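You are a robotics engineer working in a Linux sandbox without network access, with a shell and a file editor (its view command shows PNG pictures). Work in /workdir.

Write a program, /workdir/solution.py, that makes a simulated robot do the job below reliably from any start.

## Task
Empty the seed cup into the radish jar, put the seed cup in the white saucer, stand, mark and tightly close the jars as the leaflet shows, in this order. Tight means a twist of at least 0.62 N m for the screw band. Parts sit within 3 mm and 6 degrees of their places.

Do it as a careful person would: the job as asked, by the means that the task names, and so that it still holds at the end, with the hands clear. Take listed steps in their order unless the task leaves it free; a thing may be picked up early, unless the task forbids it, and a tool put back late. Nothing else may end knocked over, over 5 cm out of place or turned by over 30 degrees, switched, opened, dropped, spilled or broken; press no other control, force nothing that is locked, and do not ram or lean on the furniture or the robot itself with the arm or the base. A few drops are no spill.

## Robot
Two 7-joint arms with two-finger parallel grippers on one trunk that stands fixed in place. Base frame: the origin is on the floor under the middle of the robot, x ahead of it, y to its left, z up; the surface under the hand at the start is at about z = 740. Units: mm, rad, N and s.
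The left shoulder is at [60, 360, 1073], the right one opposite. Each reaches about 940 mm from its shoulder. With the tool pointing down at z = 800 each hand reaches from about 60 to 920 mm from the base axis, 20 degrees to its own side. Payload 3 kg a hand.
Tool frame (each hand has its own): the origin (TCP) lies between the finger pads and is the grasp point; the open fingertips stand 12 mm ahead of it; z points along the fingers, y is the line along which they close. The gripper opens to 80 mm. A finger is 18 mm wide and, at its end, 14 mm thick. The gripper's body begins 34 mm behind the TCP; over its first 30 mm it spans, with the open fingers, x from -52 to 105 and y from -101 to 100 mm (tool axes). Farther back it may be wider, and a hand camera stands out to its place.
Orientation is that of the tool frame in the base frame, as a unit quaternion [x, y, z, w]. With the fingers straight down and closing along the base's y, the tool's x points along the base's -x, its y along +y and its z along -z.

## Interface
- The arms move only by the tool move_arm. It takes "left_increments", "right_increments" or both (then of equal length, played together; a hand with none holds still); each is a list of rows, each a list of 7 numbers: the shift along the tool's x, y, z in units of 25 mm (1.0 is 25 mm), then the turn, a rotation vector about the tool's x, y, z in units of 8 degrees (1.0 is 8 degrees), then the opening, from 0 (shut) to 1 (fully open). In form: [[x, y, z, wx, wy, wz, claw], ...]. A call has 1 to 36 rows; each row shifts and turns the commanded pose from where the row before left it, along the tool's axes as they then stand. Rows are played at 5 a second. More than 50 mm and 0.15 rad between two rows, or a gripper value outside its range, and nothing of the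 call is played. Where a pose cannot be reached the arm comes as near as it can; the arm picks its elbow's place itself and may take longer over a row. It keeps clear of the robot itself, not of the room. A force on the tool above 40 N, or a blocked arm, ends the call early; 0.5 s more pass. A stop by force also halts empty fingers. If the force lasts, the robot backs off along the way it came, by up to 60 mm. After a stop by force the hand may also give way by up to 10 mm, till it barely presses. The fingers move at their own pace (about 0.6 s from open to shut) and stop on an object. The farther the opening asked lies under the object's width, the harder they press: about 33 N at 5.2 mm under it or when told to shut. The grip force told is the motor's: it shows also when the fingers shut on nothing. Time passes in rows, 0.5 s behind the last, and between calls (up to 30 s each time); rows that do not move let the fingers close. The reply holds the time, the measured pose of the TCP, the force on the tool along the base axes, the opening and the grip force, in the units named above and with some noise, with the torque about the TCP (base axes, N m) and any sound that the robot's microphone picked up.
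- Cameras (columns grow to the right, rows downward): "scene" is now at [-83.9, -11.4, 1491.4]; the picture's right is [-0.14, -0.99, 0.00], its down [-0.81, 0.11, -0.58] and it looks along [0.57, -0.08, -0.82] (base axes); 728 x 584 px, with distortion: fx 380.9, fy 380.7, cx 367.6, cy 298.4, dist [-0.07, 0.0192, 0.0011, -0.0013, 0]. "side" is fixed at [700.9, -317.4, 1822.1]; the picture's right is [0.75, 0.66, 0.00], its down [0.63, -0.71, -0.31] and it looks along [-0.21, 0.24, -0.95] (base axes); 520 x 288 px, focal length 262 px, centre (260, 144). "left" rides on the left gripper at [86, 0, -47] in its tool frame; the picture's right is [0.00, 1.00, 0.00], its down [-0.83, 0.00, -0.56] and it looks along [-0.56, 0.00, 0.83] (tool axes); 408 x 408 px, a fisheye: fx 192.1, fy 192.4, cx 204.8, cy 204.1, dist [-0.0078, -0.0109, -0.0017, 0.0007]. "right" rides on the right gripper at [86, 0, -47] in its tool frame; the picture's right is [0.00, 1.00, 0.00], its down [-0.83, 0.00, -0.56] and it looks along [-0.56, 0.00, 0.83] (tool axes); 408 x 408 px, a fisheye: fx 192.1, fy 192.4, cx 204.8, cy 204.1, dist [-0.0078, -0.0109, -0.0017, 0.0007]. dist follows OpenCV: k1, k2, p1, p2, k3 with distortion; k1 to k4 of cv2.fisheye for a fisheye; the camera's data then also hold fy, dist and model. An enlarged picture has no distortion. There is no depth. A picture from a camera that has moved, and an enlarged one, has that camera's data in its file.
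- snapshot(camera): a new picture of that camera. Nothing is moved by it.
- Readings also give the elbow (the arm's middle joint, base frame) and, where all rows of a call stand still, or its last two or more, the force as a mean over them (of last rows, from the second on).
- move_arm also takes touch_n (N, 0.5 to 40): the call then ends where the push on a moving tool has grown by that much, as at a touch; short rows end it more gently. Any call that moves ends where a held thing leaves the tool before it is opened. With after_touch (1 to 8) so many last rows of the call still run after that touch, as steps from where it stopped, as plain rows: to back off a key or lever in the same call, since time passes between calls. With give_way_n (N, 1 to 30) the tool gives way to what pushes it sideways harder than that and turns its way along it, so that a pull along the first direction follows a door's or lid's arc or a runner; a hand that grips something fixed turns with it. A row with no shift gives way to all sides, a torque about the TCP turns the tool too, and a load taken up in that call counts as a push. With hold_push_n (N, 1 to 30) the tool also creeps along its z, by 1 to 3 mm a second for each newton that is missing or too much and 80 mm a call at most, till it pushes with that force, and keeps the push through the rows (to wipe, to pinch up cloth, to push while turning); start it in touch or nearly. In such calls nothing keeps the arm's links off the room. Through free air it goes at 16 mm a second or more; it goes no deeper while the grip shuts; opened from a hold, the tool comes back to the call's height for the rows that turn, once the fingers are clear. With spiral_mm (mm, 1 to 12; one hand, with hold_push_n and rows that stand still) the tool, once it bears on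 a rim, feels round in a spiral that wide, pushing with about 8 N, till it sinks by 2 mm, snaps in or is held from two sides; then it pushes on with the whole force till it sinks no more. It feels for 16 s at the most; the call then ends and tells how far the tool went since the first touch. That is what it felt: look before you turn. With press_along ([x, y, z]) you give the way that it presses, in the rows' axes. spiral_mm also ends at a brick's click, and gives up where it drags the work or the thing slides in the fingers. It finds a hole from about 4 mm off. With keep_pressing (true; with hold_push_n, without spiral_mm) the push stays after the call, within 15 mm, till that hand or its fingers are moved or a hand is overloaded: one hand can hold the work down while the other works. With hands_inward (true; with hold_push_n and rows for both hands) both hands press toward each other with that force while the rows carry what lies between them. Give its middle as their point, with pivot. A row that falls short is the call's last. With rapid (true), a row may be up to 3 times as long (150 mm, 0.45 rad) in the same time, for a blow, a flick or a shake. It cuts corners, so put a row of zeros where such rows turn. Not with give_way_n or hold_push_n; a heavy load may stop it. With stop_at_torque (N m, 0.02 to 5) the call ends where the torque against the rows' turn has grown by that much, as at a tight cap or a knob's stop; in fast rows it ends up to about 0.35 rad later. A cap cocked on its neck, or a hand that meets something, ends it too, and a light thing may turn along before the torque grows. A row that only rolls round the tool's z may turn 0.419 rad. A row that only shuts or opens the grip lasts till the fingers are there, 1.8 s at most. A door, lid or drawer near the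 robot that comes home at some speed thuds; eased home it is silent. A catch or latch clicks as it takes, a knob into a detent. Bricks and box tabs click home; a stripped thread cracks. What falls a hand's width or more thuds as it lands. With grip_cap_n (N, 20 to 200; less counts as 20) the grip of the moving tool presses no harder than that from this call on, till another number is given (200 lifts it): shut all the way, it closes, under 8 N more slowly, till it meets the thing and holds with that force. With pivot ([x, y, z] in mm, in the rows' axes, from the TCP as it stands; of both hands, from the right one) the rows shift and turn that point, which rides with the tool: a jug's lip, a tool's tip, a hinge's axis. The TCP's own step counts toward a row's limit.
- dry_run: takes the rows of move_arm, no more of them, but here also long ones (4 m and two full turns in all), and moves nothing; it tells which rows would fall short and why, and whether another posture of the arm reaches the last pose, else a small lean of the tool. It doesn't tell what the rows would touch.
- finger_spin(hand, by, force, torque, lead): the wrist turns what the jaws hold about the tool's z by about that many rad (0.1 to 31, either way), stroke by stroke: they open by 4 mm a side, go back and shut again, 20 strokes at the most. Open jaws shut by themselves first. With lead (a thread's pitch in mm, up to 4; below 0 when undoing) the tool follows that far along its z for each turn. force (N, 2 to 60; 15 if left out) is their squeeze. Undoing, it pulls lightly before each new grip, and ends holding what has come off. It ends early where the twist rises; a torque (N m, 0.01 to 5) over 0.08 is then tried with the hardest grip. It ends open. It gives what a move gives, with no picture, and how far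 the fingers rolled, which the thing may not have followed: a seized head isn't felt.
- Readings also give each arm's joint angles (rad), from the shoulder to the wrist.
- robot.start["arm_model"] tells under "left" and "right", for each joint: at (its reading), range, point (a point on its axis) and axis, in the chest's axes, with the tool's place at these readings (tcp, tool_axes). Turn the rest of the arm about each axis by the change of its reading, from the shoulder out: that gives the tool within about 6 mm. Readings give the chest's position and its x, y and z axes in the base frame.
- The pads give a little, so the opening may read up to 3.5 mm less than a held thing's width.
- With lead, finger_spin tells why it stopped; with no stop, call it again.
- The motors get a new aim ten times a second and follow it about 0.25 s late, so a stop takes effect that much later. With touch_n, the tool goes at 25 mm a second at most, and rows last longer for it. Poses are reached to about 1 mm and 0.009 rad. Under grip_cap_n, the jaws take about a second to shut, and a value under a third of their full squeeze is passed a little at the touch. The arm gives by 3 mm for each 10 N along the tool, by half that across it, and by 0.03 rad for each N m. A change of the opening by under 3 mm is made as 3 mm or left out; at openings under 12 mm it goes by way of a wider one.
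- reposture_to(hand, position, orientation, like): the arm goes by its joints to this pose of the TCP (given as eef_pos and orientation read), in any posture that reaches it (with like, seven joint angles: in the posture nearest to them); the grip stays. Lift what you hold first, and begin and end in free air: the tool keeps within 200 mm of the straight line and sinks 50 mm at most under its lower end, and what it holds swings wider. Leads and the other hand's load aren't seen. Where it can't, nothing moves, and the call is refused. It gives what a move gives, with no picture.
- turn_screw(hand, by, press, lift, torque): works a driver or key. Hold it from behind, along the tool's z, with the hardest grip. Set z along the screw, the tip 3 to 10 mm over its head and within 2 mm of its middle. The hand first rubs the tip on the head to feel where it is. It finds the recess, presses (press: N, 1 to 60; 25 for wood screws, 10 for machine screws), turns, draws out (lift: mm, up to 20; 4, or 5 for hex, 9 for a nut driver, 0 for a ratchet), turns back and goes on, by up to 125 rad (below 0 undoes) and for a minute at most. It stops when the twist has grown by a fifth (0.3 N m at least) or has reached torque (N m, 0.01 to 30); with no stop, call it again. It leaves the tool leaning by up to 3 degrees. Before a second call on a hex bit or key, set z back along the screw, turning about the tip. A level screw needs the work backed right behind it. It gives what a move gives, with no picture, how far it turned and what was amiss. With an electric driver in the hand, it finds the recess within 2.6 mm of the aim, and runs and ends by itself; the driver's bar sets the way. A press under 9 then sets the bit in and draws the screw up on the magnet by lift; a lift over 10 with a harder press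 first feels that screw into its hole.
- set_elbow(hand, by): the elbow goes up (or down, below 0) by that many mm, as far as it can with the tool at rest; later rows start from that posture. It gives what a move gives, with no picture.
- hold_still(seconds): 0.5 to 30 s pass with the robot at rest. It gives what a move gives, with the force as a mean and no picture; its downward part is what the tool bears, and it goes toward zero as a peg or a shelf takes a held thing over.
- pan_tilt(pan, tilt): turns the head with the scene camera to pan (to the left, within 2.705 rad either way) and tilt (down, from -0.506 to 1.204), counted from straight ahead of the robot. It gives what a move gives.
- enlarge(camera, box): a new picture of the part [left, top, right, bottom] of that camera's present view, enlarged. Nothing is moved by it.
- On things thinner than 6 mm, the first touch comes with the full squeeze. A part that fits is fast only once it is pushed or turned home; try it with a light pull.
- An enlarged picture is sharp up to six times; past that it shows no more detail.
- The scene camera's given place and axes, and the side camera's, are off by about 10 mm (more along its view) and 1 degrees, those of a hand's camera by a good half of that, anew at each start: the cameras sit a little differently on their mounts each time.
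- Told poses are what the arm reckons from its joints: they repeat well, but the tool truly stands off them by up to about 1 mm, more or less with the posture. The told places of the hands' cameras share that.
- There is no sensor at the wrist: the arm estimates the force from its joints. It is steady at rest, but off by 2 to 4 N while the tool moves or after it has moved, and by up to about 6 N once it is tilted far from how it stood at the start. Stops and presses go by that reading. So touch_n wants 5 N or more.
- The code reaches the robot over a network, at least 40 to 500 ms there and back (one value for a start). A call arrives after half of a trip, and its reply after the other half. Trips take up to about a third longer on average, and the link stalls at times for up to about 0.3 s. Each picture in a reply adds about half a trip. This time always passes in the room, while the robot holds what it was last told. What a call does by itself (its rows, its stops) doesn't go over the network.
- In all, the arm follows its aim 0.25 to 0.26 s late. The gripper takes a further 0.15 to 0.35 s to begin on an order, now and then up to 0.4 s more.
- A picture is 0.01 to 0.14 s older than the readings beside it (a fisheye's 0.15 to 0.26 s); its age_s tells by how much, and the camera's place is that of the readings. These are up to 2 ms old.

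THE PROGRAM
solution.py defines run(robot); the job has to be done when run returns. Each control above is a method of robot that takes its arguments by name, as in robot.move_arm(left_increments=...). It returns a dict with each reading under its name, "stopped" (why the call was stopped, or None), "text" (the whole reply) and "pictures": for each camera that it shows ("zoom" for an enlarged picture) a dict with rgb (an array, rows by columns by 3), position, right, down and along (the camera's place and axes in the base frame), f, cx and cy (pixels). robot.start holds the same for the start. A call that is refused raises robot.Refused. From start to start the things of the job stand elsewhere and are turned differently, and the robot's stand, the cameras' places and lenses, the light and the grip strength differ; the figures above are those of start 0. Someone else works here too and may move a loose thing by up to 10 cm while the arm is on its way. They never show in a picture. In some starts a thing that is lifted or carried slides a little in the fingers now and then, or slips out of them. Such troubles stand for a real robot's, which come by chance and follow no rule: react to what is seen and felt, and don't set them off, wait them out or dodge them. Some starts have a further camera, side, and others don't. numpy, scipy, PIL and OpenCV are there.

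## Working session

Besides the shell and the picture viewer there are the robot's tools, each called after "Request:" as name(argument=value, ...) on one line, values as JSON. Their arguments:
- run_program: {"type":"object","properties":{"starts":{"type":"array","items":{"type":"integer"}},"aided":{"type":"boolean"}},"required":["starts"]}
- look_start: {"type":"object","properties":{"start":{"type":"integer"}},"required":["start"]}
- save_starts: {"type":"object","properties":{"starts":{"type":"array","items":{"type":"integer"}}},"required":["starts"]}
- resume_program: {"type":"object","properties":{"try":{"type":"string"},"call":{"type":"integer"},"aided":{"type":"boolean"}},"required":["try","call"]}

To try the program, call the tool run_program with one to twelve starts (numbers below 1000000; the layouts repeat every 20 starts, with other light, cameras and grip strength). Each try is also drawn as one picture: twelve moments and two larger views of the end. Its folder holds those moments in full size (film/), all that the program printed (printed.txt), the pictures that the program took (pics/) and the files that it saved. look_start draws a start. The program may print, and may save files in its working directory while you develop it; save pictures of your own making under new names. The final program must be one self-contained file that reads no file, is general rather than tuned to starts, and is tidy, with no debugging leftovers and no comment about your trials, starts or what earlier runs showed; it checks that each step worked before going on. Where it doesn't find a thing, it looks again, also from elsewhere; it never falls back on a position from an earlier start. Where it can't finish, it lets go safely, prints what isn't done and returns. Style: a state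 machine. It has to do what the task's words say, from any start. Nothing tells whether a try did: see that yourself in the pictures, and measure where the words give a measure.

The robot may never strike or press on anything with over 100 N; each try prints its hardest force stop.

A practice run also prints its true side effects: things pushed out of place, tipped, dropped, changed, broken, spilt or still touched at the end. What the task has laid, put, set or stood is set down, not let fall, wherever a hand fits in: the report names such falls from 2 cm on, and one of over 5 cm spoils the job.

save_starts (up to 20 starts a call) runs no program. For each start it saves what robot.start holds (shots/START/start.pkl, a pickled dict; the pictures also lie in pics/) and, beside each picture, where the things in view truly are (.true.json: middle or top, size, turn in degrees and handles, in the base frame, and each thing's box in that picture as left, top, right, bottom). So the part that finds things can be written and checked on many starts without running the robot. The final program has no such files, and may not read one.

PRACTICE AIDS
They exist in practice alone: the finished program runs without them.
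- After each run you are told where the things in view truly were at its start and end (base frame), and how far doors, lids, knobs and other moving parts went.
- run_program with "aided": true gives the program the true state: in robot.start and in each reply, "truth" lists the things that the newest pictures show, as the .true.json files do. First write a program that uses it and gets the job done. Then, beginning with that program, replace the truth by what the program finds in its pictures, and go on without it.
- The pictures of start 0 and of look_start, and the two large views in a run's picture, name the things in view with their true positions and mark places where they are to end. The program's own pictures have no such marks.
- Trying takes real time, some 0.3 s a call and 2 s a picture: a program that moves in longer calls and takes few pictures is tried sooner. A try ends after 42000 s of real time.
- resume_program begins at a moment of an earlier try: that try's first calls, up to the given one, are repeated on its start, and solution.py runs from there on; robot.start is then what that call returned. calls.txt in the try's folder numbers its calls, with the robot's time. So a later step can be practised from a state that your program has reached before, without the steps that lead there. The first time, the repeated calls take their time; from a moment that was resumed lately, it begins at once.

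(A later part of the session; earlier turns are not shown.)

```bash
cd /workdir; cat src/70_work.py
```

```text
# ---------------------------------------------------------------- looking, taking and putting

# For each kind: the TCP's height over its foot, the gap when it is held, the opening round it, the grip's limit.
# A band is gripped by its upper part, as a fingertip can catch at its lower edge.
GRIP = {"cup": (24, 38.5, 54, 20), "jar": (102.5, 48.3, 66, 200), "closed jar": (111.5, 55.5, 69, 200),
        "stand": (27, 26.5, 42, 200), "screen": (18.5, 47.5, 62, 20), "band": (18, 55.5, 69, 200),
        "marker": (40, 44, 58, 20), "lying marker": (24, 44, 56, 20),
        "lying jar": (34, 57, 76, 200), "lying closed jar": (34, 57, 76, 200), "lying band": (22, 55.5, 72, 200)}
HEIGHT_DOUBT = {"cup": 4.0, "saucer": 4.0, "jar": 8.0, "closed jar": 3.0, "screen": 3.0, "band": 2.0, "marker": 9.0}
LEANS = (0.0, 20.0, -20.0, 35.0, -35.0)  # of a hand that grips from above
SPARE = 11.0  # how much the fingers open to let go
SLIDE = 16.0  # how far a load may have slid down in the fingers
PROBES = 24  # how often a load is lowered in search of its seat
CLEAR_SCORE, SURE_SCORE = 0.35, 0.55  # the least score of an outline seen aslant, and from straight above
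FAINT_SCORE = {"marker": 0.25, "slot": 0.5, "lying jar": 0.25, "lying closed jar": 0.25, "lying band": 0.41}


def next_probe(landings, yaw, play):
    """The likeliest place of a seat with this play, after these landings on its edge.

    A load sits least surely across the fingers. Old landings tell less, as the seat may have moved,
    and the first one may have been no more than a rub.
    """
    steps = np.arange(-7, 7.1, 0.25)
    own = lattice(steps, steps, [0])[:, :2]
    spots = landings[0][:2] + own @ heading(np.array([yaw, yaw + 90]))
    odds = (1 + (own[:, 0] / 2.4) ** 2 + (own[:, 1] / 2.1) ** 2) ** -2
    for age, landing in enumerate(reversed(landings[1:])):
        odds *= 1 - 0.98 ** (1 + age) * np.exp(-(np.linalg.norm(spots - landing[:2], axis=1) / play) ** 4)
    return spots[np.argmax(odds)]


class Worker:
    """Both hands and what they know of the scene."""

    def __init__(self, robot):
        self.robot = robot
        self.left, self.right = self.hands = Hand(robot, "left"), Hand(robot, "right")
        self.scene = Scene(robot)

    # ------------------------------------------------------------ moving about

    def options(self, hand, *goals, cost=0.0, without=(), opening=None, after=None, height=None, margin=5.0):
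        """Ways to some of the goals, best first; after = (way, joints) plans on from another way's end."""
        start, joints = (after[0][-1], after[1]) if after else (hand.goal, hand.joints)
        ways = routes(start, *goals, height=height or carry_height(hand.hang))
        shape = hand_shape(opening or (hand.width + SPARE if hand.held else hand.opening))
        return rank_ways(hand.arm, joints, ways, cost, shape, self.scene.blocks(hand.held, *without), margin)

    def plan(self, hand, what, search, *arguments, **options):
        """The best way that a search finds: from where the hand is, or else by way of its home."""
        for way, _ in search(hand, *arguments, **options):
            return way
        for posture in (ELBOW_UP, ELBOW_OUT):
            for way, _ in search(hand, *arguments, after=([hand.home], posture), **options):
                self.park(hand, posture)
                return way
        raise NoWay(f"the {hand.name} hand has no free way to {what}")

    def travel(self, hand, corners):
        other = self.right if hand is self.left else self.left
        if other.goal[1] * other.side < 300:
            self.park(other)
        hand.go(*corners, **({"step": 30, "turn": 7} if hand.held else {"step": 48, "turn": 8.3}))

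    def approach(self, hand, way):
        """Follows a way to its last pose but one, going down with care."""
        self.travel(hand, way[1:-2])
        hand.go(way[-2], step=5, touch_n=10)
        hand.trim(way[-2])

    @staticmethod
    def park(hand, posture=None):
        if np.abs(hand.goal - hand.home).max() > 1:
            hand.go(*routes(hand.goal, hand.home, height=1000)[0, 1:], step=30 if hand.held else 48, turn=8.3)
        if posture is not None and np.abs(hand.joints - posture).max() > 0.1:
            hand.reposture(hand.home, posture)

    def park_both(self):
        for hand in sorted(self.hands, key=lambda hand: -hand.goal[2]):
            self.park(hand, None if hand.held else ELBOW_UP)

    # ------------------------------------------------------------ looking

    def look_round(self):
        """Finds the loose things with the head's camera, and with the hands' cameras where that fails."""
        scene = self.scene
        self.park_both()
        things = [thing for thing in scene.fixtures + scene.loose() if thing not in (self.left.held, self.right.held)]
        missing = scene.survey(scene.head_views(), things, by_head=True)
        missing = [thing for thing in missing if thing not in scene.fixtures or thing not in scene.known]
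        if missing:
            missing = scene.survey([view for hand in self.hands for view in self.overlook(hand)], missing, by_head=False)
        unknown = [str(thing) for thing in missing if thing not in scene.known]
        if unknown:
            raise Trouble("not in sight: " + ", ".join(unknown))

    def overlook(self, hand):
        """Pictures of the hand's half of the table."""
        if hand.held:
            return []
        hand.go(pose((450, 270 * hand.side), 1100, 0), step=48)
        hand.rest(2)
        views = [hand.look(lattice([x - 145, x + 145], hand.side * (y + np.array([-160, 160])), [TABLE, TABLE + 70]))
                 for x in (530, 800) for y in (130, 420)]
        self.park(hand)
        return views

    def hover(self, hand, xy, z, prefer=None):
        """Takes the hand's camera straight over a place."""
        height = max(z + LOOK + hand.lens_at[2], carry_height(hand.hang))
        goals = pose(xy - (tool_axes(hand.yaws, 0) @ hand.lens_at)[:, :2], height, hand.yaws)
        cost = 0.0 if prefer is None else abs(hand.yaws - prefer) / 60
        self.travel(hand, self.plan(hand, "a view", self.options, goals, cost=cost)[1:])
        hand.rest(2)

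    def sight(self, hand, kind, xy, z, turn=None, within=8.0):
        """Score, place, turn and height of an outline near a place, as seen from where the hand is."""
        outline = TOP_VIEW[kind]
        span = np.abs(outline[0]).max() + within + 4
        view = hand.look_at(xy, z, span)
        chart = Closeup(view.without_shading() if kind == "marker" else view, xy, span)
        score, xy, turn, scale = chart.fit(z, outline, turn, within)
        top = view.at + (lifted(xy, z) - view.at) / scale
        return score, top[:2], turn, top[2]

    def measure(self, hand, kind, xy, z, turn=None, prefer=None, within=20.0):
        """Place, turn and height of an outline that should be near a place, as seen from straight above."""
        for _ in range(3):
            self.hover(hand, xy, z, prefer)
            score, xy, turn, height = self.sight(hand, kind, xy, z, turn, within)
            if score < FAINT_SCORE.get(kind, SURE_SCORE) or abs(height - z) > 30:
                break
            if np.linalg.norm(xy - (hand.at + hand.axes @ hand.lens_at)[:2]) < 7:
                return xy, turn, height
            within, prefer = 8.0, hand.goal[3]
        raise Missing(f"no {kind} is seen where it was")

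    def locate(self, hand, thing, prefer=None):
        """Measures a thing's place, and tells whether it stands as high as was thought."""
        turn = thing.turn if thing.kind == "marker" else None
        within = 18 + 2 * self.scene.doubt(thing)
        try:
            xy, turn, height = self.measure(hand, thing.kind, thing.xy, thing.top, turn, prefer, within)
            if thing.kind == "band" and not thing.placed:
                if self.sight(hand, "upturned band", xy, height)[0] > self.sight(hand, "band", xy, height)[0]:
                    raise Missing("the band lies upside down")
        except Missing:
            thing.placed, thing.measured = False, False
            thing.absent.append(thing.xy)
            raise
        thing.turn = turn or 0.0
        self.scene.correct(thing, xy)
        if abs(height - thing.top) < HEIGHT_DOUBT[thing.kind]:
            return True
        thing.foot = max(height - HEIGHT[thing.kind], self.scene.ground(xy, thing))
        return False

    def find_fallen(self, hand, thing):
        """A jar or a marker that lies on its side, found by its colour and then by its outline; or None."""
        scene, fallen = self.scene, Thing("lying " + thing.kind, seed=thing.seed)
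        middle = HEIGHT[fallen.kind] / 2
        for by_head in (True, False):
            self.park_both()
            fits = [(0.0,)]
            for xy in scene.patches(scene.head_views() if by_head else self.overlook(hand), fallen, by_head):
                z = scene.ground(xy, fallen) + middle
                with suppress(NoWay):
                    self.hover(hand, xy, z + 100)
                    chart = Closeup(hand.look_at(xy, z, 100), xy, 120, 1.0)
                    fits.append(chart.any_way(z, TOP_VIEW[fallen.kind], chart.near(xy, 45), 4))
            score, *place = max(fits, key=lambda fit: fit[0])
            if score > CLEAR_SCORE:
                fallen.xy, fallen.turn = place
                z = scene.ground(fallen.xy, fallen) + middle
                fallen.xy, fallen.turn, _ = self.measure(hand, fallen.kind, fallen.xy, z, fallen.turn, within=10.0)
                fallen.foot = scene.ground(fallen.xy, fallen)
                return fallen
        return None

    def sight_band(self, hand, band, xy, rise, within, tried=()):
        """The score and the place of a band near a place, whichever way up it lies."""
        self.hover(hand, xy, TABLE + 25 + rise)
        chart = Closeup(hand.look_at(xy, TABLE + 25, within + 35), xy, within + 40, 0.7 + rise / 300)
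        allowed = chart.near(xy, within) & (room(lifted(chart.xy, BOARD_RIM + 4), self.scene.blocks(band)) > 5)
        for place in tried:
            allowed &= ~chart.near(place, 25)
        ground = self.scene.ground(xy, band)
        score, xy, turn, tilt = max(((*chart.any_way(ground + band_middle(tilt), outline, allowed, 10), tilt)
                                     for tilt, outline in TIPPED_VIEW.items()), key=lambda fit: fit[0])
        if abs(tilt - 90) < 20 and abs(wrap(turn - band.tips_to)) > 90:  # on its edge, both ways round look alike
            turn, tilt = wrap(turn + 180), 180 - tilt
        fallen = Thing("lying band", xy, turn)
        fallen.foot, fallen.tilt = self.scene.ground(xy, band), tilt
        return score, fallen

    def band_places(self, hand, band):
        """Where a band was, and then the places that look most like one in views from high up."""
        yield band.xy
        spots, tried = list(lattice([540, 720], np.arange(-420, 121, 180), [0])[:, :2]), []
        for xy in sorted(2 * spots, key=lambda xy: np.linalg.norm(xy - band.xy)):
            with suppress(NoWay):
                score, fallen = self.sight_band(hand, band, xy, 200, 130, tried)
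                if score > CLEAR_SCORE:
                    tried.append(fallen.xy)
                    yield fallen.xy

    def find_band(self, hand, band):
        """A band that may have tipped over, as seen from straight above; or None."""
        for xy in self.band_places(hand, band):
            with suppress(NoWay):
                score, fallen = self.sight_band(hand, band, xy, 0, 35)
                if score > CLEAR_SCORE:
                    score, fallen = self.sight_band(hand, band, fallen.xy, 0, 10)
                if score > FAINT_SCORE[fallen.kind]:
                    return fallen
        return None

    def confirm(self, hand, thing):
        """Makes sure that a round thing is still where it was measured, now that the hand is close."""
        kind, z = ("label", thing.foot + LABEL_TOP) if thing.kind == "jar" else (thing.kind, thing.top)
        score, xy, _, _ = self.sight(hand, kind, thing.xy, z)
        if score > SURE_SCORE and np.linalg.norm(xy - thing.xy) < 4:
            return
        close, before = hand.goal, thing.xy
        self.locate(hand, thing, close[3])
        if np.linalg.norm(thing.xy - before) > 2.5:
            raise Trouble(f"the {thing} has moved")
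        self.approach(hand, routes(hand.goal, close, close, height=hand.goal[2])[0])

    def calibrate(self, hand):
        """Finds how the hand's camera sits on its mount, from views of one round thing."""
        things = [self.scene.saucer] if hand is self.left else list(self.scene.bands.values())
        thing = min(things, key=lambda thing: (len(thing.absent), np.linalg.norm(thing.xy - hand.home[:2])))
        hand.mount, sights, z = np.zeros(6), [], thing.top
        outline, xy, within = TOP_VIEW[thing.kind], thing.xy, 25 + 2 * self.scene.doubt(thing)
        radius = np.abs(outline[0]).max()
        for yaw, rise in ((-30, 130), (-30, 100), (-30, 0), (150, 0), (150, 100)):
            yaw *= -hand.side
            goal = pose(xy + hand.lens_at[0] * heading(yaw), CARRY + 5 + rise, yaw)
            self.travel(hand, self.plan(hand, "a view", self.options, goal)[1:])
            hand.rest(2)
            view = hand.look_at(xy, z, radius + within + 4)
            score, found, _, scale = Closeup(view, xy, radius + within + 4).fit(z, outline, None, within)
            if score < SURE_SCORE:
                thing.absent.append(thing.xy)
                raise Missing(f"the {thing} is not seen where it was")
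            sights.append((view, view.project(lifted(found + scale * radius * heading(np.arange(0, 360, 90)), z))))
            if len(sights) == 1:  # the first view only serves to find it
                xy, within = found, 30.0

        def errors(guess):
            misses = []
            for view, pixels in sights[1:]:
                points = view.corrected(guess[:6]).meet(pixels, z)
                middle = points.mean(0)
                misses += [*(middle - guess[6:]) / 0.3, (np.linalg.norm(points - middle, axis=1).mean() - radius) / 0.1]
            return np.array([*misses, *guess[:3] / 5, *guess[3:6] / 0.6])

        solution = least_squares(errors, [0, 0, 0, 0, 0, 0, *xy])
        if np.abs(solution.fun[:-6]).max() > 5:
            raise Trouble(f"the views of the {thing} disagree")
        hand.mount = solution.x[:6]
        self.scene.correct(thing, solution.x[6:])

    # ------------------------------------------------------------ taking

    @staticmethod
    def check_gap(hand, width, what):
        if abs(hand.gap - width) > 3:
            raise Trouble(f"the {hand.name} fingers are {hand.gap:.0f} mm apart, not on the {what}")

    @staticmethod
    def postures(hand, leans=LEANS):
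        """Yaws and leans for a grip from above."""
        return [grid.ravel() for grid in np.meshgrid(hand.yaws, leans)]

    def grasps(self, hand, thing, yaws, lean=0.0, xy=None, hang=None, without=(), **options):
        """Ways that bring the open fingers round a thing."""
        usual, _, opening, _ = GRIP[thing.kind]
        goals = pose(thing.xy if xy is None else xy, thing.foot + (hang or usual), yaws, lean)
        return self.options(hand, at_height(goals, thing.top + 22), goals, opening=opening,
                            without=[thing, *without, *self.scene.pile(thing.xy)], **options)

    def take(self, hand, thing, way):
        """Follows a way down to a thing, grips it and lifts it a little."""
        _, width, hand.opening, limit = GRIP[thing.kind]
        self.approach(hand, way)
        if thing.kind in RADIUS:
            self.confirm(hand, thing)
        if hand.move(way[-1], step=5, touch_n=8):
            raise Trouble(f"something is in the way of the fingers at the {thing}")
        if thing.kind == "lying marker":  # the fingertips feel for what it lies on, and stay just over that
            hand.move(at_height(way[-1], thing.foot + 8), step=1.2, touch_n=5.5)
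            hand.go(at_height(hand.goal, hand.goal[2] + 0.8))
        hand.jaws(0, grip_cap_n=limit)
        hand.rest(2)
        self.check_gap(hand, width, thing)
        hand.held, hand.origin, hand.width, hand.hang = thing, hand.goal.copy(), width, hand.goal[2] - thing.foot
        thing.placed = False
        hand.go(at_height(hand.goal, hand.goal[2] + 15), step=5)
        self.check_gap(hand, width, thing)

    def fetch(self, hand, thing, yaws, lean=0.0, cost=0.0):
        """Measures a thing's place and takes it, unless the hand has it already."""
        if hand.held is thing:
            return
        if hand.strayed():
            self.park(hand, ELBOW_UP)
        cost = cost + np.abs(lean) / 4
        likely = first(self.grasps(hand, thing, yaws + thing.turn, lean, cost=cost))
        self.locate(hand, thing, likely and likely[0][-1, 3])
        self.take(hand, thing, self.plan(hand, f"the {thing}", self.grasps, thing, yaws + thing.turn, lean, cost=cost))

    # ------------------------------------------------------------ putting

    def seats(self, hand, xy, foot, yaws, lean=0.0, depth=SLIDE, hang=None, without=(), **options):
        """Ways that put the load's foot down at a place, the last part straight down over this depth."""
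        goals = pose(xy - hand.ahead * heading(yaws), foot + (hang or hand.hang), yaws, lean)
        return self.options(hand, at_height(goals, goals[..., 2] + depth + 5), goals,
                            without=[*without, *self.scene.pile(xy)], **options)

    def lower(self, hand, way, slack=SLIDE, play=None):
        """Lowers the load to a way's end. Where it lands on an edge, it is lifted a little and tried beside."""
        seat = way[-1]
        aim, landings, drifts = seat[:2], [], []
        while True:
            self.check_gap(hand, hand.width, hand.held)
            hand.move(at_height(hand.goal, seat[2] - 7), step=1.2, touch_n=5.5)
            self.check_gap(hand, hand.width, hand.held)
            over = hand.at[2] - seat[2]
            if over < -5.5:
                raise Trouble(f"nothing bears the {hand.held}")
            if over < slack:
                return
            landings = [landing for landing in landings if landing[2] < hand.at[2] + 3.5] + [hand.at]
            drifts.append(hand.at[:2] - aim)
            if not play or len(landings) == PROBES:
                raise Trouble(f"the {hand.held} stops {over:.0f} mm over its seat")
            aim = next_probe(landings, seat[3], play) - np.mean(drifts, axis=0)
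            hand.go(at_height(hand.goal, hand.at[2] + 3), step=5)
            hand.trim(pose(aim, hand.goal[2], *seat[3:]))

    def carry(self, hand, xy, foot, yaws, slack=SLIDE, play=None, onto=None, **options):
        """Brings the load to rest at a place."""
        way = self.plan(hand, f"the {hand.held}'s place", self.seats, xy, foot, yaws, hand.origin[4], **options)
        self.approach(hand, way)
        if onto:
            self.confirm(hand, onto)
        self.lower(hand, way, slack, play)

    @staticmethod
    def let_go(hand, xy, foot):
        """Opens the fingers and draws them up from the load, which now rests at this place."""
        hand.jaws(hand.width + SPARE)
        hand.unload().rests_at(xy, foot)
        hand.go(at_height(hand.goal, hand.goal[2] + 30), step=15)

    def put_aside(self, hand, places=None):
        """Stands the load on a free place."""
        thing = hand.held
        for xy in places or self.scene.free_places(thing, hand.side):
            foot = self.scene.ground(xy, thing)
            if first(self.seats(hand, xy, foot, hand.yaws, hand.origin[4])):
                self.carry(hand, xy, foot, hand.yaws)
                return self.let_go(hand, xy, foot)
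        raise NoWay(f"there is no free place for the {thing}")

    def put_back(self, hand):
        """Returns the load to where it was taken; if that has not helped before, it goes to another place."""
        thing, origin = hand.held, hand.origin
        if thing.returned and thing.kind in RADIUS:
            return self.put_aside(hand)
        thing.returned = True
        yaws = hand.yaws if thing.kind in RADIUS else origin[3]
        self.carry(hand, origin[:2], thing.foot, yaws, play=1.5, depth=WELL_DEPTH, margin=2.0,
                   cost=abs(yaws - origin[3]) / 30)
        self.let_go(hand, thing.xy, thing.foot)
```

```bash
cd /workdir; cat src/60_scene.py; cat dev/fake.py; cat dev/ff.sh
```

```text
# ---------------------------------------------------------------- what stands where

TOP_VIEW = {"jar": joined(map(ring, (24.9, 24.9, 20.9))), "label": ring(29.2), "cup": joined(map(ring, (20, 18.3))),
            "saucer": ring(46.6), "screen": ring(24.5), "band": joined(map(ring, (28, 19.65))),
            "well": ring(WELL_RADIUS), "marker": MARKER_VIEW, "slot": SLOT_VIEW, **LYING_VIEW}
TOP_VIEW["closed jar"], TOP_VIEW["upturned band"] = TOP_VIEW["band"], joined(map(ring, (28, 17.9)))
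LEAST_SCORE = {"jar": 0.9, "closed jar": 0.9, "cup": 1.1, "saucer": 1.3, "screen": 1.5, "band": 1.5, "marker": 1.3,
               "jar board": 1.0, "band board": 1.0, "leaflet": 0.7, "stand": 1.4}
HEAD_ERROR = 25.0  # how far from its true place the head's camera may show a thing


class Scene:
    """Keeps track of the things, by the head's camera and by the hands' cameras."""

    def __init__(self, robot):
        self.robot = robot
        self.head, self.pairs, self.known = None, [], []
        self.boards = [Thing("jar board"), Thing("band board")]
        self.leaflet, self.stand, self.saucer, self.cup = map(Thing, ("leaflet", "stand", "saucer", "cup"))
        self.jars, self.markers = ({seed: Thing(kind, seed=seed) for seed in SEEDS} for kind in ("jar", "marker"))
        self.screens, self.bands = ({seed: Thing(kind) for seed in SEEDS} for kind in ("screen", "band"))
        self.fixtures = [*self.boards, self.leaflet]
        self.parts = [thing for group in (self.jars, self.markers, self.screens, self.bands) for thing in group.values()]

    def loose(self):
        """The things that are not at their last places yet."""
        return [thing for thing in (self.stand, self.saucer, self.cup, *self.parts) if not thing.placed]

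    def on_stand(self):
        """The stand and the things that are in it."""
        return [self.stand, *(thing for thing in self.parts if thing.foot == WELL_FLOOR)]

    def pile(self, xy):
        """The small things that stand at a place, one on the other."""
        return [thing for thing in self.known if thing.kind in (*RADIUS, "marker") and np.linalg.norm(thing.xy - xy) < 12]

    def blocks(self, *without):
        return SURROUNDINGS + [block for thing in self.known if thing not in without for block in thing.blocks()]

    def ground(self, xy, thing):
        """The heights on which a thing would stand at these places."""
        on_board = np.any([(abs(board.own(xy)) < BOARD_HALF).all(-1) for board in self.boards], axis=0)
        on_stand = (abs(self.stand.own(xy)) < STAND_HALF).all(-1)
        hole = self.stand.slot if thing.kind == "marker" else self.stand.well
        in_hole = np.any([np.linalg.norm(xy - hole(seed), axis=-1) < 20 for seed in SEEDS], axis=0)
        in_hole &= thing.kind not in LYING_VIEW
        return np.select([in_hole, on_stand, on_board], [WELL_FLOOR, STAND_TOP, BOARD_FLOOR], TABLE)[()]

    def close(self, seed):
        """A jar with its screen and its band counts as one thing from now on."""
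        jar = self.jars[seed]
        jar.kind, jar.xy = "closed jar", self.bands[seed].xy
        self.known = [thing for thing in self.known if thing not in (self.screens[seed], self.bands[seed])]

    def free(self, points, *without):
        """How far places lie from all that stands up from the table and the boards, and from the table's edge."""
        edge = min(board.xy[0] for board in self.boards) - BOARD_HALF[0] - 12
        blocks = [block for block in self.blocks(*without) if block[-1] > BOARD_FLOOR]
        return np.minimum(room(lifted(points, TABLE), blocks), points[..., 0] - edge)

    def free_places(self, thing, side):
        """Level places for a thing on one half of the table, the near and open ones first."""
        spots = lattice(np.arange(460, 790, 20.0), side * np.arange(-40, 461, 20.0), [0])[:, :2]
        spots = spots[self.free(spots, thing) > RADIUS.get(thing.kind, 36) + 20]
        tall = [other.xy for other in (self.cup, *self.jars.values(), *self.markers.values()) if other is not thing]
        openness = 2 * np.minimum(np.linalg.norm(spots[:, None] - tall, axis=2).min(1), 170)
        return spots[np.argsort(np.linalg.norm(spots - thing.xy, axis=1) - openness - np.minimum(side * spots[:, 1], 200))]

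    def head_views(self):
        if self.head is None:
            self.robot.pan_tilt(pan=0.0, tilt=0.8)
            self.head = self.robot.snapshot(camera="scene")["pictures"]["scene"]
        whole, views = View(self.head), []
        for side in (1, -1):
            corners = np.array([(x, side * y, z) for y in (-40, 570) for x, z in ((390, TABLE), (990, TABLE), (880, 870))])
            pixels = whole.project(corners)
            frame = np.clip([pixels.min(0), pixels.max(0)], 0, self.head["rgb"].shape[1::-1])
            reply = self.robot.enlarge(camera="scene", box=[int(v) for v in frame.ravel()])
            views.append(View(reply["pictures"]["zoom"]))
        return views

    def bias(self, xy):
        """The head camera's error at a place, and how unsure that is, from what the hands have measured.

        Only the most measurements that agree count, as a thing may have been moved in between.
        """
        def kernel(a, b):
            return HEAD_ERROR ** 2 + 0.02 ** 2 * (a - [650, 0]) @ (b - [650, 0]).T

        xy = np.atleast_2d(xy)
        if not self.pairs:
            return np.zeros(2), HEAD_ERROR
        seen, true = np.array(self.pairs).transpose(1, 0, 2)
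        agree = cdist(true - seen, true - seen) < 9 + 0.055 * cdist(seen, seen)
        sound = agree[np.argmax(agree.sum(1) - np.linalg.norm(true - seen, axis=1) / 1000)]
        seen, true = seen[sound], true[sound]
        weights = np.linalg.solve(kernel(seen, seen) + 2.5 ** 2 * np.eye(len(seen)), kernel(seen, xy))[:, 0]
        return weights @ (true - seen), float(np.sqrt(kernel(xy, xy)[0, 0] - weights @ kernel(seen, xy)[:, 0]))

    def doubt(self, thing):
        """How unsure a thing's place is."""
        if thing.seen is not None:
            return self.bias(thing.seen)[1]
        return 0.0 if thing.measured else 6.0

    def note(self, thing, seen, turn, by_head):
        """Takes over a surveyed place, unless a hand's camera has told it better."""
        xy = seen + self.bias(seen)[0] if by_head else seen
        if thing not in self.known:
            self.known.append(thing)
        elif thing.measured and np.linalg.norm(xy - thing.xy) < 12 and abs(wrap(turn - thing.turn)) < 5:
            return
        thing.xy, thing.turn, thing.seen, thing.measured = xy, turn, seen if by_head else None, False

    def correct(self, thing, xy):
        """Takes over a measured place, and learns the head camera's error from it."""
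        if thing.seen is not None:
            self.pairs.append((thing.seen, xy))
        thing.xy, thing.seen, thing.measured, thing.absent = xy, None, True, []
        for other in self.known:
            if other.seen is not None:
                other.xy = other.seen + self.bias(other.seen)[0]

    def before_leaflet(self, places):
        """Which places lie in the working area, and not where the leaflet's drawings show."""
        back, aside = np.moveaxis(self.leaflet.own(places), -1, 0)
        return ((back < 0) | (abs(aside) > 260)) & (abs(places[..., 1]) < 570)

    def patches(self, views, fallen, by_head):
        """The places at which the views show a patch in the colour of a fallen thing."""
        chart = Survey(views)
        places = chart.xy + by_head * self.bias((650, 0))[0]
        scores = chart.patches(fallen.seed, BOARD_FLOOR + 0.7 * HEIGHT[fallen.kind]) * self.before_leaflet(places)
        for _ in range(4):
            score, xy = chart.peak(scores)
            if score > 0.5:
                yield xy + by_head * self.bias(xy)[0]
            scores = scores * ~chart.near(xy, 50)

    def search(self, chart, places, thing, others):
        """The score, place and turn of the best match for a thing, away from the others."""
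        if thing in self.boards:
            return chart.board(1 if thing.kind == "jar board" else -1)
        if thing is self.leaflet:
            return chart.leaflet()
        if thing is self.stand:
            return chart.stand()
        if thing.kind == "marker":
            on_rack = (abs(self.boards[1].own(places) - [100, 0]) < [25, 110]).all(-1)
            return *chart.peak(chart.scores("marker", BOARD_FLOOR, thing.seed) * on_rack), self.boards[1].turn
        allowed = self.before_leaflet(places)
        if thing.kind in ("jar", "cup", "saucer"):
            allowed &= places[..., 1] > -150
        for other in others:
            allowed &= np.linalg.norm(places - other.xy, axis=-1) > 38
        for xy in thing.absent:
            allowed &= np.linalg.norm(places - xy, axis=-1) > 20
        feet = self.ground(places, thing)
        scores = sum(chart.scores(thing.kind, foot, thing.seed) * (feet == foot) for foot in np.unique(feet))
        likely = 0.3 * thing.measured * (np.linalg.norm(places - thing.xy, axis=-1) < 14)
        return *chart.peak((scores + likely) * allowed), 0.0

    def survey(self, views, things, by_head):
        """Looks for these things in the views, and gives those that it has not found."""
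        chart, missing = Survey(views), list(things)
        places = chart.xy + by_head * self.bias((650, 0))[0]
        for thing in things:
            others = [other for other in self.known if other.kind in RADIUS and other not in missing
                      and (thing, other) != (self.cup, self.saucer)]
            score, xy, turn = self.search(chart, places, thing, others)
            if score > LEAST_SCORE[thing.kind]:
                self.note(thing, xy, float(turn), by_head)
                missing.remove(thing)
                if thing.kind in (*RADIUS, "marker"):
                    thing.foot = self.ground(thing.xy, thing)
        return missing
"""Kinematic stand-in: checks planning only. usage: fake.py layouts [jitter seed]"""
import sys, pickle, time, io, contextlib; sys.path.insert(0,'/workdir')
import solution as S
from solution import *
LAY = pickle.load(open('/workdir/dev/lay.pkl','rb'))
class Fake:
    class Refused(Exception): pass
    def __init__(s, n):
        s.start = pickle.load(open(f'/workdir/shots/{n}/start.pkl','rb')); s.t = 0; s.calls = 0; s.spare = 9; s.tw = 0
        s.arm = {h: Arm(s.start, h) for h in ('left','right')}; s.q = {h: np.array(s.start[h+'_joint angles']) for h in s.arm}
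        s.cmd = {h: (np.array(s.start[h+'_eef_pos']), Rotation.from_quat(s.start[h+'_orientation']).as_matrix()) for h in s.arm}; s.gap = dict(left=80., right=80.); s.width = {}
    def reply(s):
        r = dict(stopped=None, text=''); s.calls += 1
        for h in s.arm:
            p, R = s.cmd[h]; r.update({h+'_eef_pos': p, h+'_orientation': Rotation.from_matrix(R).as_quat(), h+'_joint angles': s.q[h], h+'_contact_force': [0,0,0], h+'_moment': [0,0,s.tw*(1 if h=='right' else -1)], h+'_finger_gap': s.gap[h]})
        return r
    def move_arm(s, left_increments=None, right_increments=None, **kw):
        for h, rows in (('left', left_increments), ('right', right_increments)):
            if not rows: continue
            assert len(rows) <= 36; p, R = s.cmd[h]; P = []
            for r in rows:
                r = np.array(r); a = np.linalg.norm(r[3:6])*np.radians(8)
                assert np.linalg.norm(r[:3])*25 <= 50 and (a <= 0.15 or (a <= 0.419 and not r[[0,1,2,3,4]].any())), r
                p = p + R @ r[:3]*25; R = R @ Rotation.from_rotvec(r[3:6]*8, degrees=True).as_matrix()
                P.append([*p, bearing(R[:,1])-90, np.degrees(np.arctan2(-R[2,0], -R[2,2]))])
                if s.gap['left'] == 56.5: s.tw += r[5]*0.15
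            tr, _, miss = s.arm[h].follow(s.q[h], np.array([P])); s.q[h] = tr[0,-1]; s.cmd[h] = (p, R); s.t += len(rows)*0.2+0.7
            sp = np.minimum(tr-s.arm[h].limits[:,0], s.arm[h].limits[:,1]-tr)
            if sp.min() < 0.08 or miss.max() > 12: print('   LIMIT', s.state, h, np.round(P[-1]), sp.min((0,1)).round(2), miss.max().round())
            s.gap[h] = rows[-1][6]*80 if rows[-1][6] else (56.5 if P[-1][4] > 88 else s.width[h])

        return s.reply()
    def reposture_to(s, hand, position, orientation, like):
        s.cmd[hand] = (np.array(position), Rotation.from_quat(orientation).as_matrix()); R = s.cmd[hand][1]
        s.q[hand] = s.arm[hand].follow(np.array(like), np.array([[[*position, bearing(R[:,1])-90, 0]]*5]))[0][0,-1]; s.t += 2; return s.reply()
    def hold_still(s, seconds): s.t += seconds; return s.reply()
def jitter(L, seed):
    import copy; L = copy.deepcopy(L); rng = np.random.default_rng(seed)
    items = [(L,'cup',20), (L,'saucer',47)] + [(L['jars'],k,29) for k in SEEDS] + [(L['screens'],k,25) for k in range(3)] + [(L['bands'],k,28) for k in range(3)]
    for d, k, r in [items[i] for i in rng.permutation(len(items))[:6]]:
        for _ in range(50):
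            xy = np.array(d[k]) + rng.uniform(30,100)*heading(rng.uniform(0,360)); st = Thing('stand', *L['stand']); ok = room(lifted(xy[None], 741), st.blocks() + Thing('leaflet', *L['leaflet']).blocks()[:1] + Thing('band board', *L['band board']).blocks()[-1:]).min() > r+12
            ok &= all(np.linalg.norm(xy-e[j]) > r+q+12 for e, j, q in items if (e is not d or j != k)) and xy[0] > L['band board'][0][0]-165
            for b in ('jar board', 'band board'):
                o = (abs(Thing(b, *L[b]).own(xy)) - BOARD_HALF).max(); ok &= abs(o) > r-2
            if ok: d[k] = xy; break
    return L
class FakeJob(Job):
    def look_round(s):
        s.park_both(); sc, L = s.scene, s.L
        if sc.known: return
        for t in sc.fixtures + [sc.stand]: t.xy, t.turn = np.array(L[t.kind][0], float), L[t.kind][1]; sc.known.append(t)
        for t, xy in [(sc.saucer, L['saucer']), (sc.cup, L['cup'])] + [x for k, n in enumerate(SEEDS) for x in ((sc.jars[n], L['jars'][n]), (sc.markers[n], L['markers'][n]), (sc.screens[n], L['screens'][k]), (sc.bands[n], L['bands'][k]))]:
            t.xy = np.array(xy, float); t.foot = sc.ground(t.xy, t); t.turn = L['band board'][1] if t.kind == 'marker' else 0.; sc.known.append(t)
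    def calibrate(s, hand): pass
    def sight(s, hand, kind, xy, z, turn=None, within=8.): return 1, xy, turn, z
    def seed_left(s, hand): return 0
    def locate_stand(s):
        st = s.scene.stand; s.hover(s.hand_near(st), st.xy, STAND_TOP+150); st.measured = True; s.notes.append(f'@{st.xy.round().tolist()}{st.turn:.0f}')
        for k, m in s.scene.markers.items():
            if m.placed: m.xy, m.turn = st.slot(k), st.turn
    def lower(s, hand, way, slack=0, play=None): hand.go(way[-1])
    def take(s, hand, thing, way):
        s.robot.width[hand.name] = GRIP[thing.kind][1]; s.notes.append(('left ' if hand is s.left and thing.kind=='closed jar' else '') + f'{thing}:{way[-1,3]:.0f}' + (f'/{way[-1,4]:.0f}' if way[-1,4] else '')); super().take(hand, thing, way)
def trial(n, seed=None):
    r = Fake(n); j = FakeJob(r); j.L = LAY[n] if seed is None else jitter(LAY[n], seed*100+n); j.notes = []; t0 = time.time()
    def wrapped(name, f):
        def g(): r.state = name; f()
        return g
    j.states = [s._replace(action=wrapped(s.name, s.action)) for s in j.states]
    out = io.StringIO()
    with contextlib.redirect_stdout(out): j.run()
    lines = [l[:200] for l in dict.fromkeys(out.getvalue().split('\n')) if l.startswith(('Try', 'Done', '   LIMIT'))]; lines = lines[:2] + lines[2:][-1:]
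    st = j.scene.stand; print(n, f'{r.t:.0f}s {r.calls} calls cpu {time.time()-t0:.0f}', 'stand', j.L['stand'], '->', st.xy.round(), round(st.turn), list(dict.fromkeys(x for x in j.notes if x[0]=='@' or '/' in x and 'marker' not in x and 'cup' not in x or x.startswith('left')))[1:], *lines, flush=True)
if __name__ == '__main__':
    for n in eval(sys.argv[1]): trial(n, int(sys.argv[2]) if len(sys.argv) > 2 else None)
def diag(arm, joints, ways, costs, shape, blocks, margin=5):
    poses = subdivide(ways, 25, 8); track, links, miss = arm.follow(joints, poses)
    sp = np.minimum(track - arm.limits[:, 0], arm.limits[:, 1] - track).min(1); f = lambda v: ' '.join(f'{x:4.0f}' for x in v)
    forearm = links[:, :, :1] + np.linspace(0, 0.6, 4)[:, None] * np.diff(links, axis=2); forearm = forearm[..., None, :] + 60 * np.vstack([np.eye(3), -np.eye(3)])
    for k, v in dict(yaw=ways[:,-1,3], stretch=arm.stretch(ways).max(1), clear=hand_room(poses[:,5:], shape, blocks).min(1), spare=100*sp.min(1), which=sp.argmin(1)+1, miss=miss.max(1), jump=100*np.abs(np.diff(track, axis=1)).max((1, 2)), arm=room(forearm, blocks).min((1,2,3))).items(): print(f'{k:8}', f(v))
    print(); return iter([])
def setup(n, seed=None):
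    r = Fake(n); j = FakeJob(r); j.L = LAY[n] if seed is None else jitter(LAY[n], seed*100+n); j.notes = []; r.state = ''; j.look_round(); return j
cd /workdir; python3 build.py
(OMP_NUM_THREADS=1 python3 dev/fake.py "range(0,20,2)" $1 > /tmp/a.txt 2>&1 & OMP_NUM_THREADS=1 python3 dev/fake.py "range(1,20,2)" $1 > /tmp/b.txt 2>&1; wait; cat /tmp/a.txt /tmp/b.txt | cut -c1-360)
```

```bash
cd /workdir; cat src/10_head.py src/20_arm.py src/50_plan.py
```

```text
"""Sprouting jars: pour the seed, then stand, mark and tightly close the three jars.

Lengths are in mm and angles in degrees, in the base frame. A pose of a hand is
(x, y, z, yaw, lean): at yaw 0 and lean 0 the fingers point down and the hand's camera
is on the robot's side; a positive lean swings the fingers away from the camera's side.
"""
import copy
from collections import Counter, namedtuple
from contextlib import suppress
from functools import partial
from itertools import islice, product

import cv2
import numpy as np
from scipy.ndimage import map_coordinates
from scipy.optimize import least_squares, minimize
from scipy.spatial.distance import cdist
from scipy.spatial.transform import Rotation

TABLE = 740.0


class Trouble(Exception):
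    """A step did not work."""


class Missing(Trouble):
    """A thing is not seen where it should be."""


class NoWay(Trouble):
    """A hand cannot get to where it should go."""


def first(items):
    return next(iter(items), None)


def heading(angle):
    """Level unit vectors (x, y) at these angles."""
    angle = np.radians(angle)
    return np.stack([np.cos(angle), np.sin(angle)], -1)


def bearing(vector):
    return np.degrees(np.arctan2(vector[1], vector[0]))


def wrap(angle, period=360.0):
    return (angle + period / 2) % period - period / 2


def tool_axes(yaw, lean):
    """Rotation matrices of the tool frame."""
    yaw, lean = np.broadcast_arrays(np.radians(yaw), np.radians(lean))
    cy, sy, cl, sl = np.cos(yaw), np.sin(yaw), np.cos(lean), np.sin(lean)
    rows = [[-cy * cl, -sy, cy * sl], [-sy * cl, cy, sy * sl], [-sl, 0 * cy, -cl]]
    return np.stack([np.stack(row, -1) for row in rows], -2)


def pose(xy, z, yaw, lean=0.0):
    """Poses from their parts, which may be arrays."""
    xy = np.asarray(xy, float)
    return np.stack(np.broadcast_arrays(xy[..., 0], xy[..., 1], z, yaw, lean), -1).astype(float)


def lifted(xy, z):
    return pose(xy, z, 0)[..., :3]


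def at_height(poses, z):
    poses = np.array(poses, float)
    poses[..., 2] = z
    return poses


def subdivide(ways, step, turn):
    """Evenly spaced poses along ways (way, corner, 5), without the first corner."""
    parts = []
    for k in range(ways.shape[1] - 1):
        leg = ways[:, k + 1] - ways[:, k]
        count = max(np.linalg.norm(leg[:, :3], axis=1).max() / step,
                    np.linalg.norm(leg[:, 3:], axis=1).max() / turn, 1.0)
        share = np.linspace(0, 1, int(np.ceil(count)) + 1)[1:]
        parts.append(ways[:, k, None] + share[:, None] * leg[:, None])
    return np.concatenate(parts, 1)


# ---------------------------------------------------------------- arms and hands

# Joint angles at a hand's home. With the elbow out, the wrist is freer to lean the hand forward.
ELBOW_UP = np.array([0, -0.36, -0.09, 2.32, -0.03, 1.18, -1.11])
ELBOW_OUT = np.array([0.7, -0.48, -0.68, 2.31, -0.32, 1.23, -0.87])
WIDEST_VIEW = 62.0  # how far from a hand camera's axis a picture can be enlarged


class Arm:
    """Kinematics of one arm, to foresee how it will follow a way."""

    def __init__(self, start, name):
        model = start["arm_model"][name]
        chest = np.array(start["chest axes"], float).T
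        origin = np.array(start["chest position"], float)
        self.rest = np.array(model["at"], float)
        self.limits = np.array(model["range"], float)
        self.limits[3, 0] = 0.68  # keeps the elbow from straightening
        self.points = np.array(model["point"]) @ chest.T + origin
        self.axes = np.array(model["axis"]) @ chest.T
        self.axes /= np.linalg.norm(self.axes, axis=1)[:, None]
        self.tcp = chest @ model["tcp"] + origin
        self.tool = chest @ np.array(model["tool_axes"]).T
        self.skews = [np.cross(np.eye(3), axis) for axis in self.axes]

    def forward(self, joints):
        """TCP, tool axes, joint points and joint axes for rows of joint angles."""
        turn, shift = np.tile(np.eye(3), (len(joints), 1, 1)), np.zeros((len(joints), 3))
        points, axes = [], []
        for point, axis, skew, angle in zip(self.points, self.axes, self.skews, (joints - self.rest).T):
            points.append(turn @ point + shift)
            axes.append(turn @ axis)
            angle = angle[:, None, None]
            turn = turn @ (np.eye(3) + np.sin(angle) * skew + (1 - np.cos(angle)) * (skew @ skew))
            shift = points[-1] - turn @ point
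        return turn @ self.tcp + shift, turn @ self.tool, np.stack(points, 1), np.stack(axes, 1)

    def follow(self, joints, poses):
        """Follows poses (way, step, 5) by the least joint motion.

        Gives the joint angles, the wrist's and the elbow's places and the miss at each step.
        """
        joints = np.tile(joints, (len(poses), 1)).astype(float)
        track, links, misses = [], [], []
        for goal in poses.transpose(1, 0, 2):
            wanted = tool_axes(goal[:, 3], goal[:, 4])
            for _ in range(3):
                tcp, tool, points, axes = self.forward(joints)
                twist = np.cross(tool, wanted, axis=1).sum(2) / 2
                error = np.hstack([(goal[:, :3] - tcp) / 1000, twist])
                jac = np.concatenate([np.cross(axes, (tcp[:, None] - points) / 1000), axes], 2)
                gram = jac.transpose(0, 2, 1) @ jac + 1e-4 * np.eye(6)
                joints = joints + np.clip(jac @ np.linalg.solve(gram, error[..., None]), -0.3, 0.3)[..., 0]
            track.append(joints)
            links.append(points[:, [5, 3]])
            misses.append(1000 * np.linalg.norm(error[:, :3], axis=1))
        return np.stack(track, 1), np.stack(links, 1), np.stack(misses, 1)

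    def stretch(self, poses):
        """Least distance from the shoulder to the wrist at these poses (719 at full stretch)."""
        along = tool_axes(poses[..., 3], poses[..., 4])[..., 2]
        reach = poses[..., :3] - 207 * along - self.points[1]
        axial = (reach * along).sum(-1)
        return np.hypot(axial, np.sqrt((reach ** 2).sum(-1) - axial ** 2) - 88)


class Hand:
    """Moves one hand along ways of poses and keeps its readings."""

    def __init__(self, robot, name):
        self.robot, self.name = robot, name
        self.side = 1 if name == "left" else -1
        self.arm = Arm(robot.start, name)
        self.opening = 80.0
        self.held, self.origin = None, None  # the load, and the pose at which it was gripped
        self.hang, self.ahead = 0.0, 0.0  # how far the load's foot is under the TCP, and ahead of it
        self.width = 0.0  # the gap on the load
        self.mount = np.zeros(6)
        self.home = pose((500, 400 * self.side), 1120, -60 * self.side)
        self.yaws = -60 * self.side + np.arange(-210.0, 211, 15)
        self.read(robot.start)
        self.aim_at, self.aim_axes = self.at, self.axes
        self.goal = pose(self.at[:2], self.at[2], bearing(self.axes[:, 1]) - 90)
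        self.lens = robot.start["pictures"][name]
        self.lens_axes = np.array([self.lens[k] for k in ("right", "down", "along")]) @ self.axes
        self.lens_told = (self.lens["position"] - self.at) @ self.axes

    @property
    def lens_at(self):
        """The camera's place in the tool frame."""
        return self.lens_told + self.mount[:3] @ self.lens_axes

    def look(self, points):
        """An enlarged picture that shows these points, as far as the lens allows."""
        lens = self.lens
        seen = ((points - self.at) @ self.axes - self.lens_at) @ self.lens_axes.T
        aside = np.linalg.norm(seen[:, :2], axis=1, keepdims=True)
        angles = np.arctan2(aside, seen[:, 2:]) * seen[:, :2] / aside
        frame = np.array([angles.min(0), angles.max(0)])
        frame *= min(np.radians(WIDEST_VIEW) / np.linalg.norm(abs(frame).max(0)), 1)
        frame = np.clip([lens["cx"], lens["cy"]] + lens["f"] * frame, 0, lens["rgb"].shape[1::-1])
        reply = self.robot.enlarge(camera=self.name, box=[int(v) for v in frame.ravel()])
        return View(reply["pictures"]["zoom"]).corrected(self.mount)

    def look_at(self, xy, z, span):
        """An enlarged picture of a level disc round a place."""
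        return self.look(lifted(xy + span * heading(np.arange(0, 360, 30)), z))

    def holds(self):
        """Whether the fingers are as far apart as their load is wide."""
        return abs(self.gap - self.width) < 3

    def unload(self):
        """Gives up the load."""
        thing, self.held, self.hang, self.ahead = self.held, None, 0.0, 0.0
        return thing

    def strayed(self):
        """Whether the arm stands otherwise than if it had come straight from its home."""
        track = self.arm.follow(ELBOW_UP, subdivide(np.array([[self.home, self.goal]]), 25, 8))[0]
        return np.abs(track[0, -1] - self.joints).max() > 0.6

    def read(self, reply):
        self.at = np.array(reply[self.name + "_eef_pos"], float)
        self.axes = Rotation.from_quat(reply[self.name + "_orientation"]).as_matrix()
        self.joints = np.array(reply[self.name + "_joint angles"], float)
        self.force = np.array(reply[self.name + "_contact_force"], float)
        self.moment = np.array(reply[self.name + "_moment"], float)
        self.gap = float(reply[self.name + "_finger_gap"])
        self.reply = reply

    def sync(self):
        """Takes the measured pose for the one that the next rows start from."""
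        self.aim_at, self.aim_axes = self.at, self.axes
        yaw = self.goal[3] + wrap(bearing(self.axes[:, 1]) - 90 - self.goal[3])
        self.goal = pose(self.at[:2], self.at[2], yaw, np.degrees(np.arctan2(-self.axes[2, 0], -self.axes[2, 2])))

    def play(self, rows, **options):
        rows = [[float(v) for v in row] + [float(np.clip(self.opening / 80, 0, 1))] for row in rows]
        self.read(self.robot.move_arm(**{self.name + "_increments": rows}, **options))
        return self.reply["stopped"]

    def move(self, *corners, step=40.0, turn=8.0, **options):
        """Goes through the corners; tells why it stopped early, if it did."""
        poses = subdivide(np.array([[self.goal, *corners]], float), step, turn)[0]
        for part in np.array_split(poses, int(np.ceil(len(poses) / 36))):
            rows = []
            for place, axes in zip(part[:, :3], tool_axes(part[:, 3], part[:, 4])):
                twist = Rotation.from_matrix(self.aim_axes.T @ axes).as_rotvec(degrees=True)
                rows.append([*(self.aim_axes.T @ (place - self.aim_at) / 25), *(twist / 8)])
                self.aim_at, self.aim_axes = place, axes
            self.goal = part[-1]
            stopped = self.play(rows, **options)
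            if stopped or "out of reach" in self.reply["text"]:
                self.sync()
                return stopped or "out of reach"
        return None

    def go(self, *corners, **options):
        """Goes through the corners, where nothing should be in the way."""
        stopped = self.move(*corners, **options)
        if stopped:
            raise Trouble(f"the {self.name} hand was {stopped}")

    def reposture(self, goal, joints):
        """Goes to a pose by the joints, into the posture nearest to these angles."""
        orientation = Rotation.from_matrix(tool_axes(*goal[3:])).as_quat()
        self.read(self.robot.reposture_to(hand=self.name, position=goal[:3].tolist(), orientation=orientation.tolist(),
                                          like=joints.tolist()))
        self.sync()

    def roll(self, angle, rate=20.0, **options):
        """Turns about the fingers' axis, clockwise as seen from behind them."""
        count = int(np.ceil(abs(angle) / rate))
        self.aim_axes = self.aim_axes @ Rotation.from_euler("z", angle, degrees=True).as_matrix()
        self.goal = self.goal - [0, 0, 0, angle, 0]
        stopped = self.play([[0, 0, 0, 0, 0, angle / count / 8]] * count, **options)
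        if stopped or "hold_push_n" in options:
            self.sync()
        return stopped

    def rest(self, rows=3):
        self.play([[0] * 6] * rows)

    def jaws(self, opening, **options):
        self.opening = opening
        self.play([[0] * 6], **options)

    def trim(self, goal):
        """Goes to a pose in free air and corrects it by its measured error."""
        self.go(goal, step=20)
        for gain in (0.8, 0.5):
            wanted = tool_axes(goal[3], goal[4])
            shift = goal[:3] - self.at
            twist = Rotation.from_matrix(self.axes.T @ wanted).as_rotvec(degrees=True)
            if np.linalg.norm(shift) < 0.4 and np.linalg.norm(twist) < 0.3:
                break
            self.play([[*(gain * wanted.T @ shift / 25), *(gain * twist / 8)]])


# ---------------------------------------------------------------- ways that touch nothing

CARRY = 905.0  # height of the TCP at which the fingers clear everything but the leaflet
SURROUNDINGS = [(700, y, 0, 400, 200, 0, TABLE + 60) for y in (-780, 780)] + [(700, 0, 0, 900, 900, 0, TABLE)]


def lattice(xs, ys, zs):
    return np.stack(np.meshgrid(xs, ys, zs), -1).reshape(-1, 3)


def hand_shape(opening):
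    """Points on the hand, in the tool frame."""
    across = np.linspace(-102, 102, 15)
    parts = [lattice([0], across, [-34]), lattice([-52, -40], [-25, 0, 25], [-44, -63, -82]),
             lattice([68, 87, 106], [-14, 0, 14], [-32, -50, -68]), lattice([45, 70], [0], [-90])]
    parts += [lattice([-x, x], across, [z]) for x, z in ((19, -34), (23, -58), (28, -84), (32, -110))]
    parts += [lifted(radius * heading(np.arange(0, 360, 30)), z) for radius, z in ((45, -110), (45, -165), (52, -205), (52, -250))]
    parts += [lifted(90 * heading(np.arange(-96, 97, 24)), z) for z in (-120, -165)]
    for side in (1, -1):
        parts.append(lattice([-9, 0, 9], side * (opening / 2 + np.array([0, 7, 14])), [12, 0]))
        parts.append(lattice([-11, 11], side * (opening / 2 + np.array([10, 27])), [-16, -28]))
    return np.vstack(parts)


def room(points, blocks):
    """Distance of points from the blocks. Heights are known better and count threefold."""
    least = np.full(points.shape[:-1], np.inf, np.float32)
    x, y, z = np.moveaxis(points.astype(np.float32), -1, 0)
    for bx, by, turn, depth, width, rounding, top in blocks:
        near = 3 * (z - top) < 60
        (c, s), dx, dy = heading(turn), x[near] - bx, y[near] - by
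        aside = np.hypot(np.maximum(abs(c * dx + s * dy) - depth, 0), np.maximum(abs(c * dy - s * dx) - width, 0))
        least[near] = np.minimum(least[near], np.maximum(aside - rounding, 3 * (z[near] - top)))
    return np.minimum(least, 60)


def hand_room(poses, shape, blocks):
    points = np.einsum("...ij,pj->...pi", tool_axes(poses[..., 3], poses[..., 4]), shape)
    return room(points + poses[..., None, :3], blocks).min(-1)


def carry_height(hang):
    """The TCP's height at which a load that hangs so far under it clears the things too."""
    return CARRY + max(hang - 12, 0)


def routes(start, *goals, height=CARRY):
    """Ways from a pose up, across and down to the first goals, and on through the others."""
    goals = np.broadcast_arrays(*(np.atleast_2d(goal) for goal in goals))
    starts = np.broadcast_to(start, goals[0].shape)
    over = [at_height(end, np.maximum(end[:, 2], height)) for end in (starts, goals[0])]
    return np.stack([starts, *over, *goals], 1)


def rank_ways(arm, joints, ways, costs, shape, blocks, margin=5.0, reserve=0.1):
    """The ways that the arm can follow without touching anything, with their last joints, best first."""
    costs = costs + np.abs(np.diff(ways[..., 3:], axis=1)).sum((1, 2)) / 150
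    stretch = arm.stretch(ways).max(1)
    clear = hand_room(ways[:, 3:], shape, blocks).min(1)
    costs = costs + np.maximum(stretch - 670, 0) / 15 + np.maximum(24 - clear, 0) / 5
    order = [k for k in np.argsort(costs) if stretch[k] < 708 and clear[k] > margin]
    for start in range(0, len(order), 16):
        batch = np.array(order[start:start + 16])
        poses = subdivide(ways[batch], 25, 8)
        track, links, miss = arm.follow(joints, poses)
        spare = np.minimum(track - arm.limits[:, 0], arm.limits[:, 1] - track).min((1, 2))
        jump = np.abs(np.diff(track, axis=1)).max((1, 2))
        forearm = links[:, :, :1] + np.linspace(0, 0.6, 4)[:, None] * np.diff(links, axis=2)
        forearm = forearm[..., None, :] + 60 * np.vstack([np.eye(3), -np.eye(3)])
        away = np.linalg.norm(poses[..., :3] - ways[batch, :1, :3], axis=2) > 60
        clear = np.where(away, hand_room(poses, shape, blocks), 60).min(1)
        good = (spare > reserve) & (jump < 0.6) & (miss.max(1) < 3) & (clear > margin)
        good &= room(forearm, blocks).min((1, 2, 3)) > 10
        total = costs[batch] + 5 * np.maximum(0.4 - spare, 0) + 6 * np.maximum(jump - 0.2, 0)
        for k in np.argsort(total):
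            if good[k]:
                yield ways[batch[k]], track[k, -1]
```

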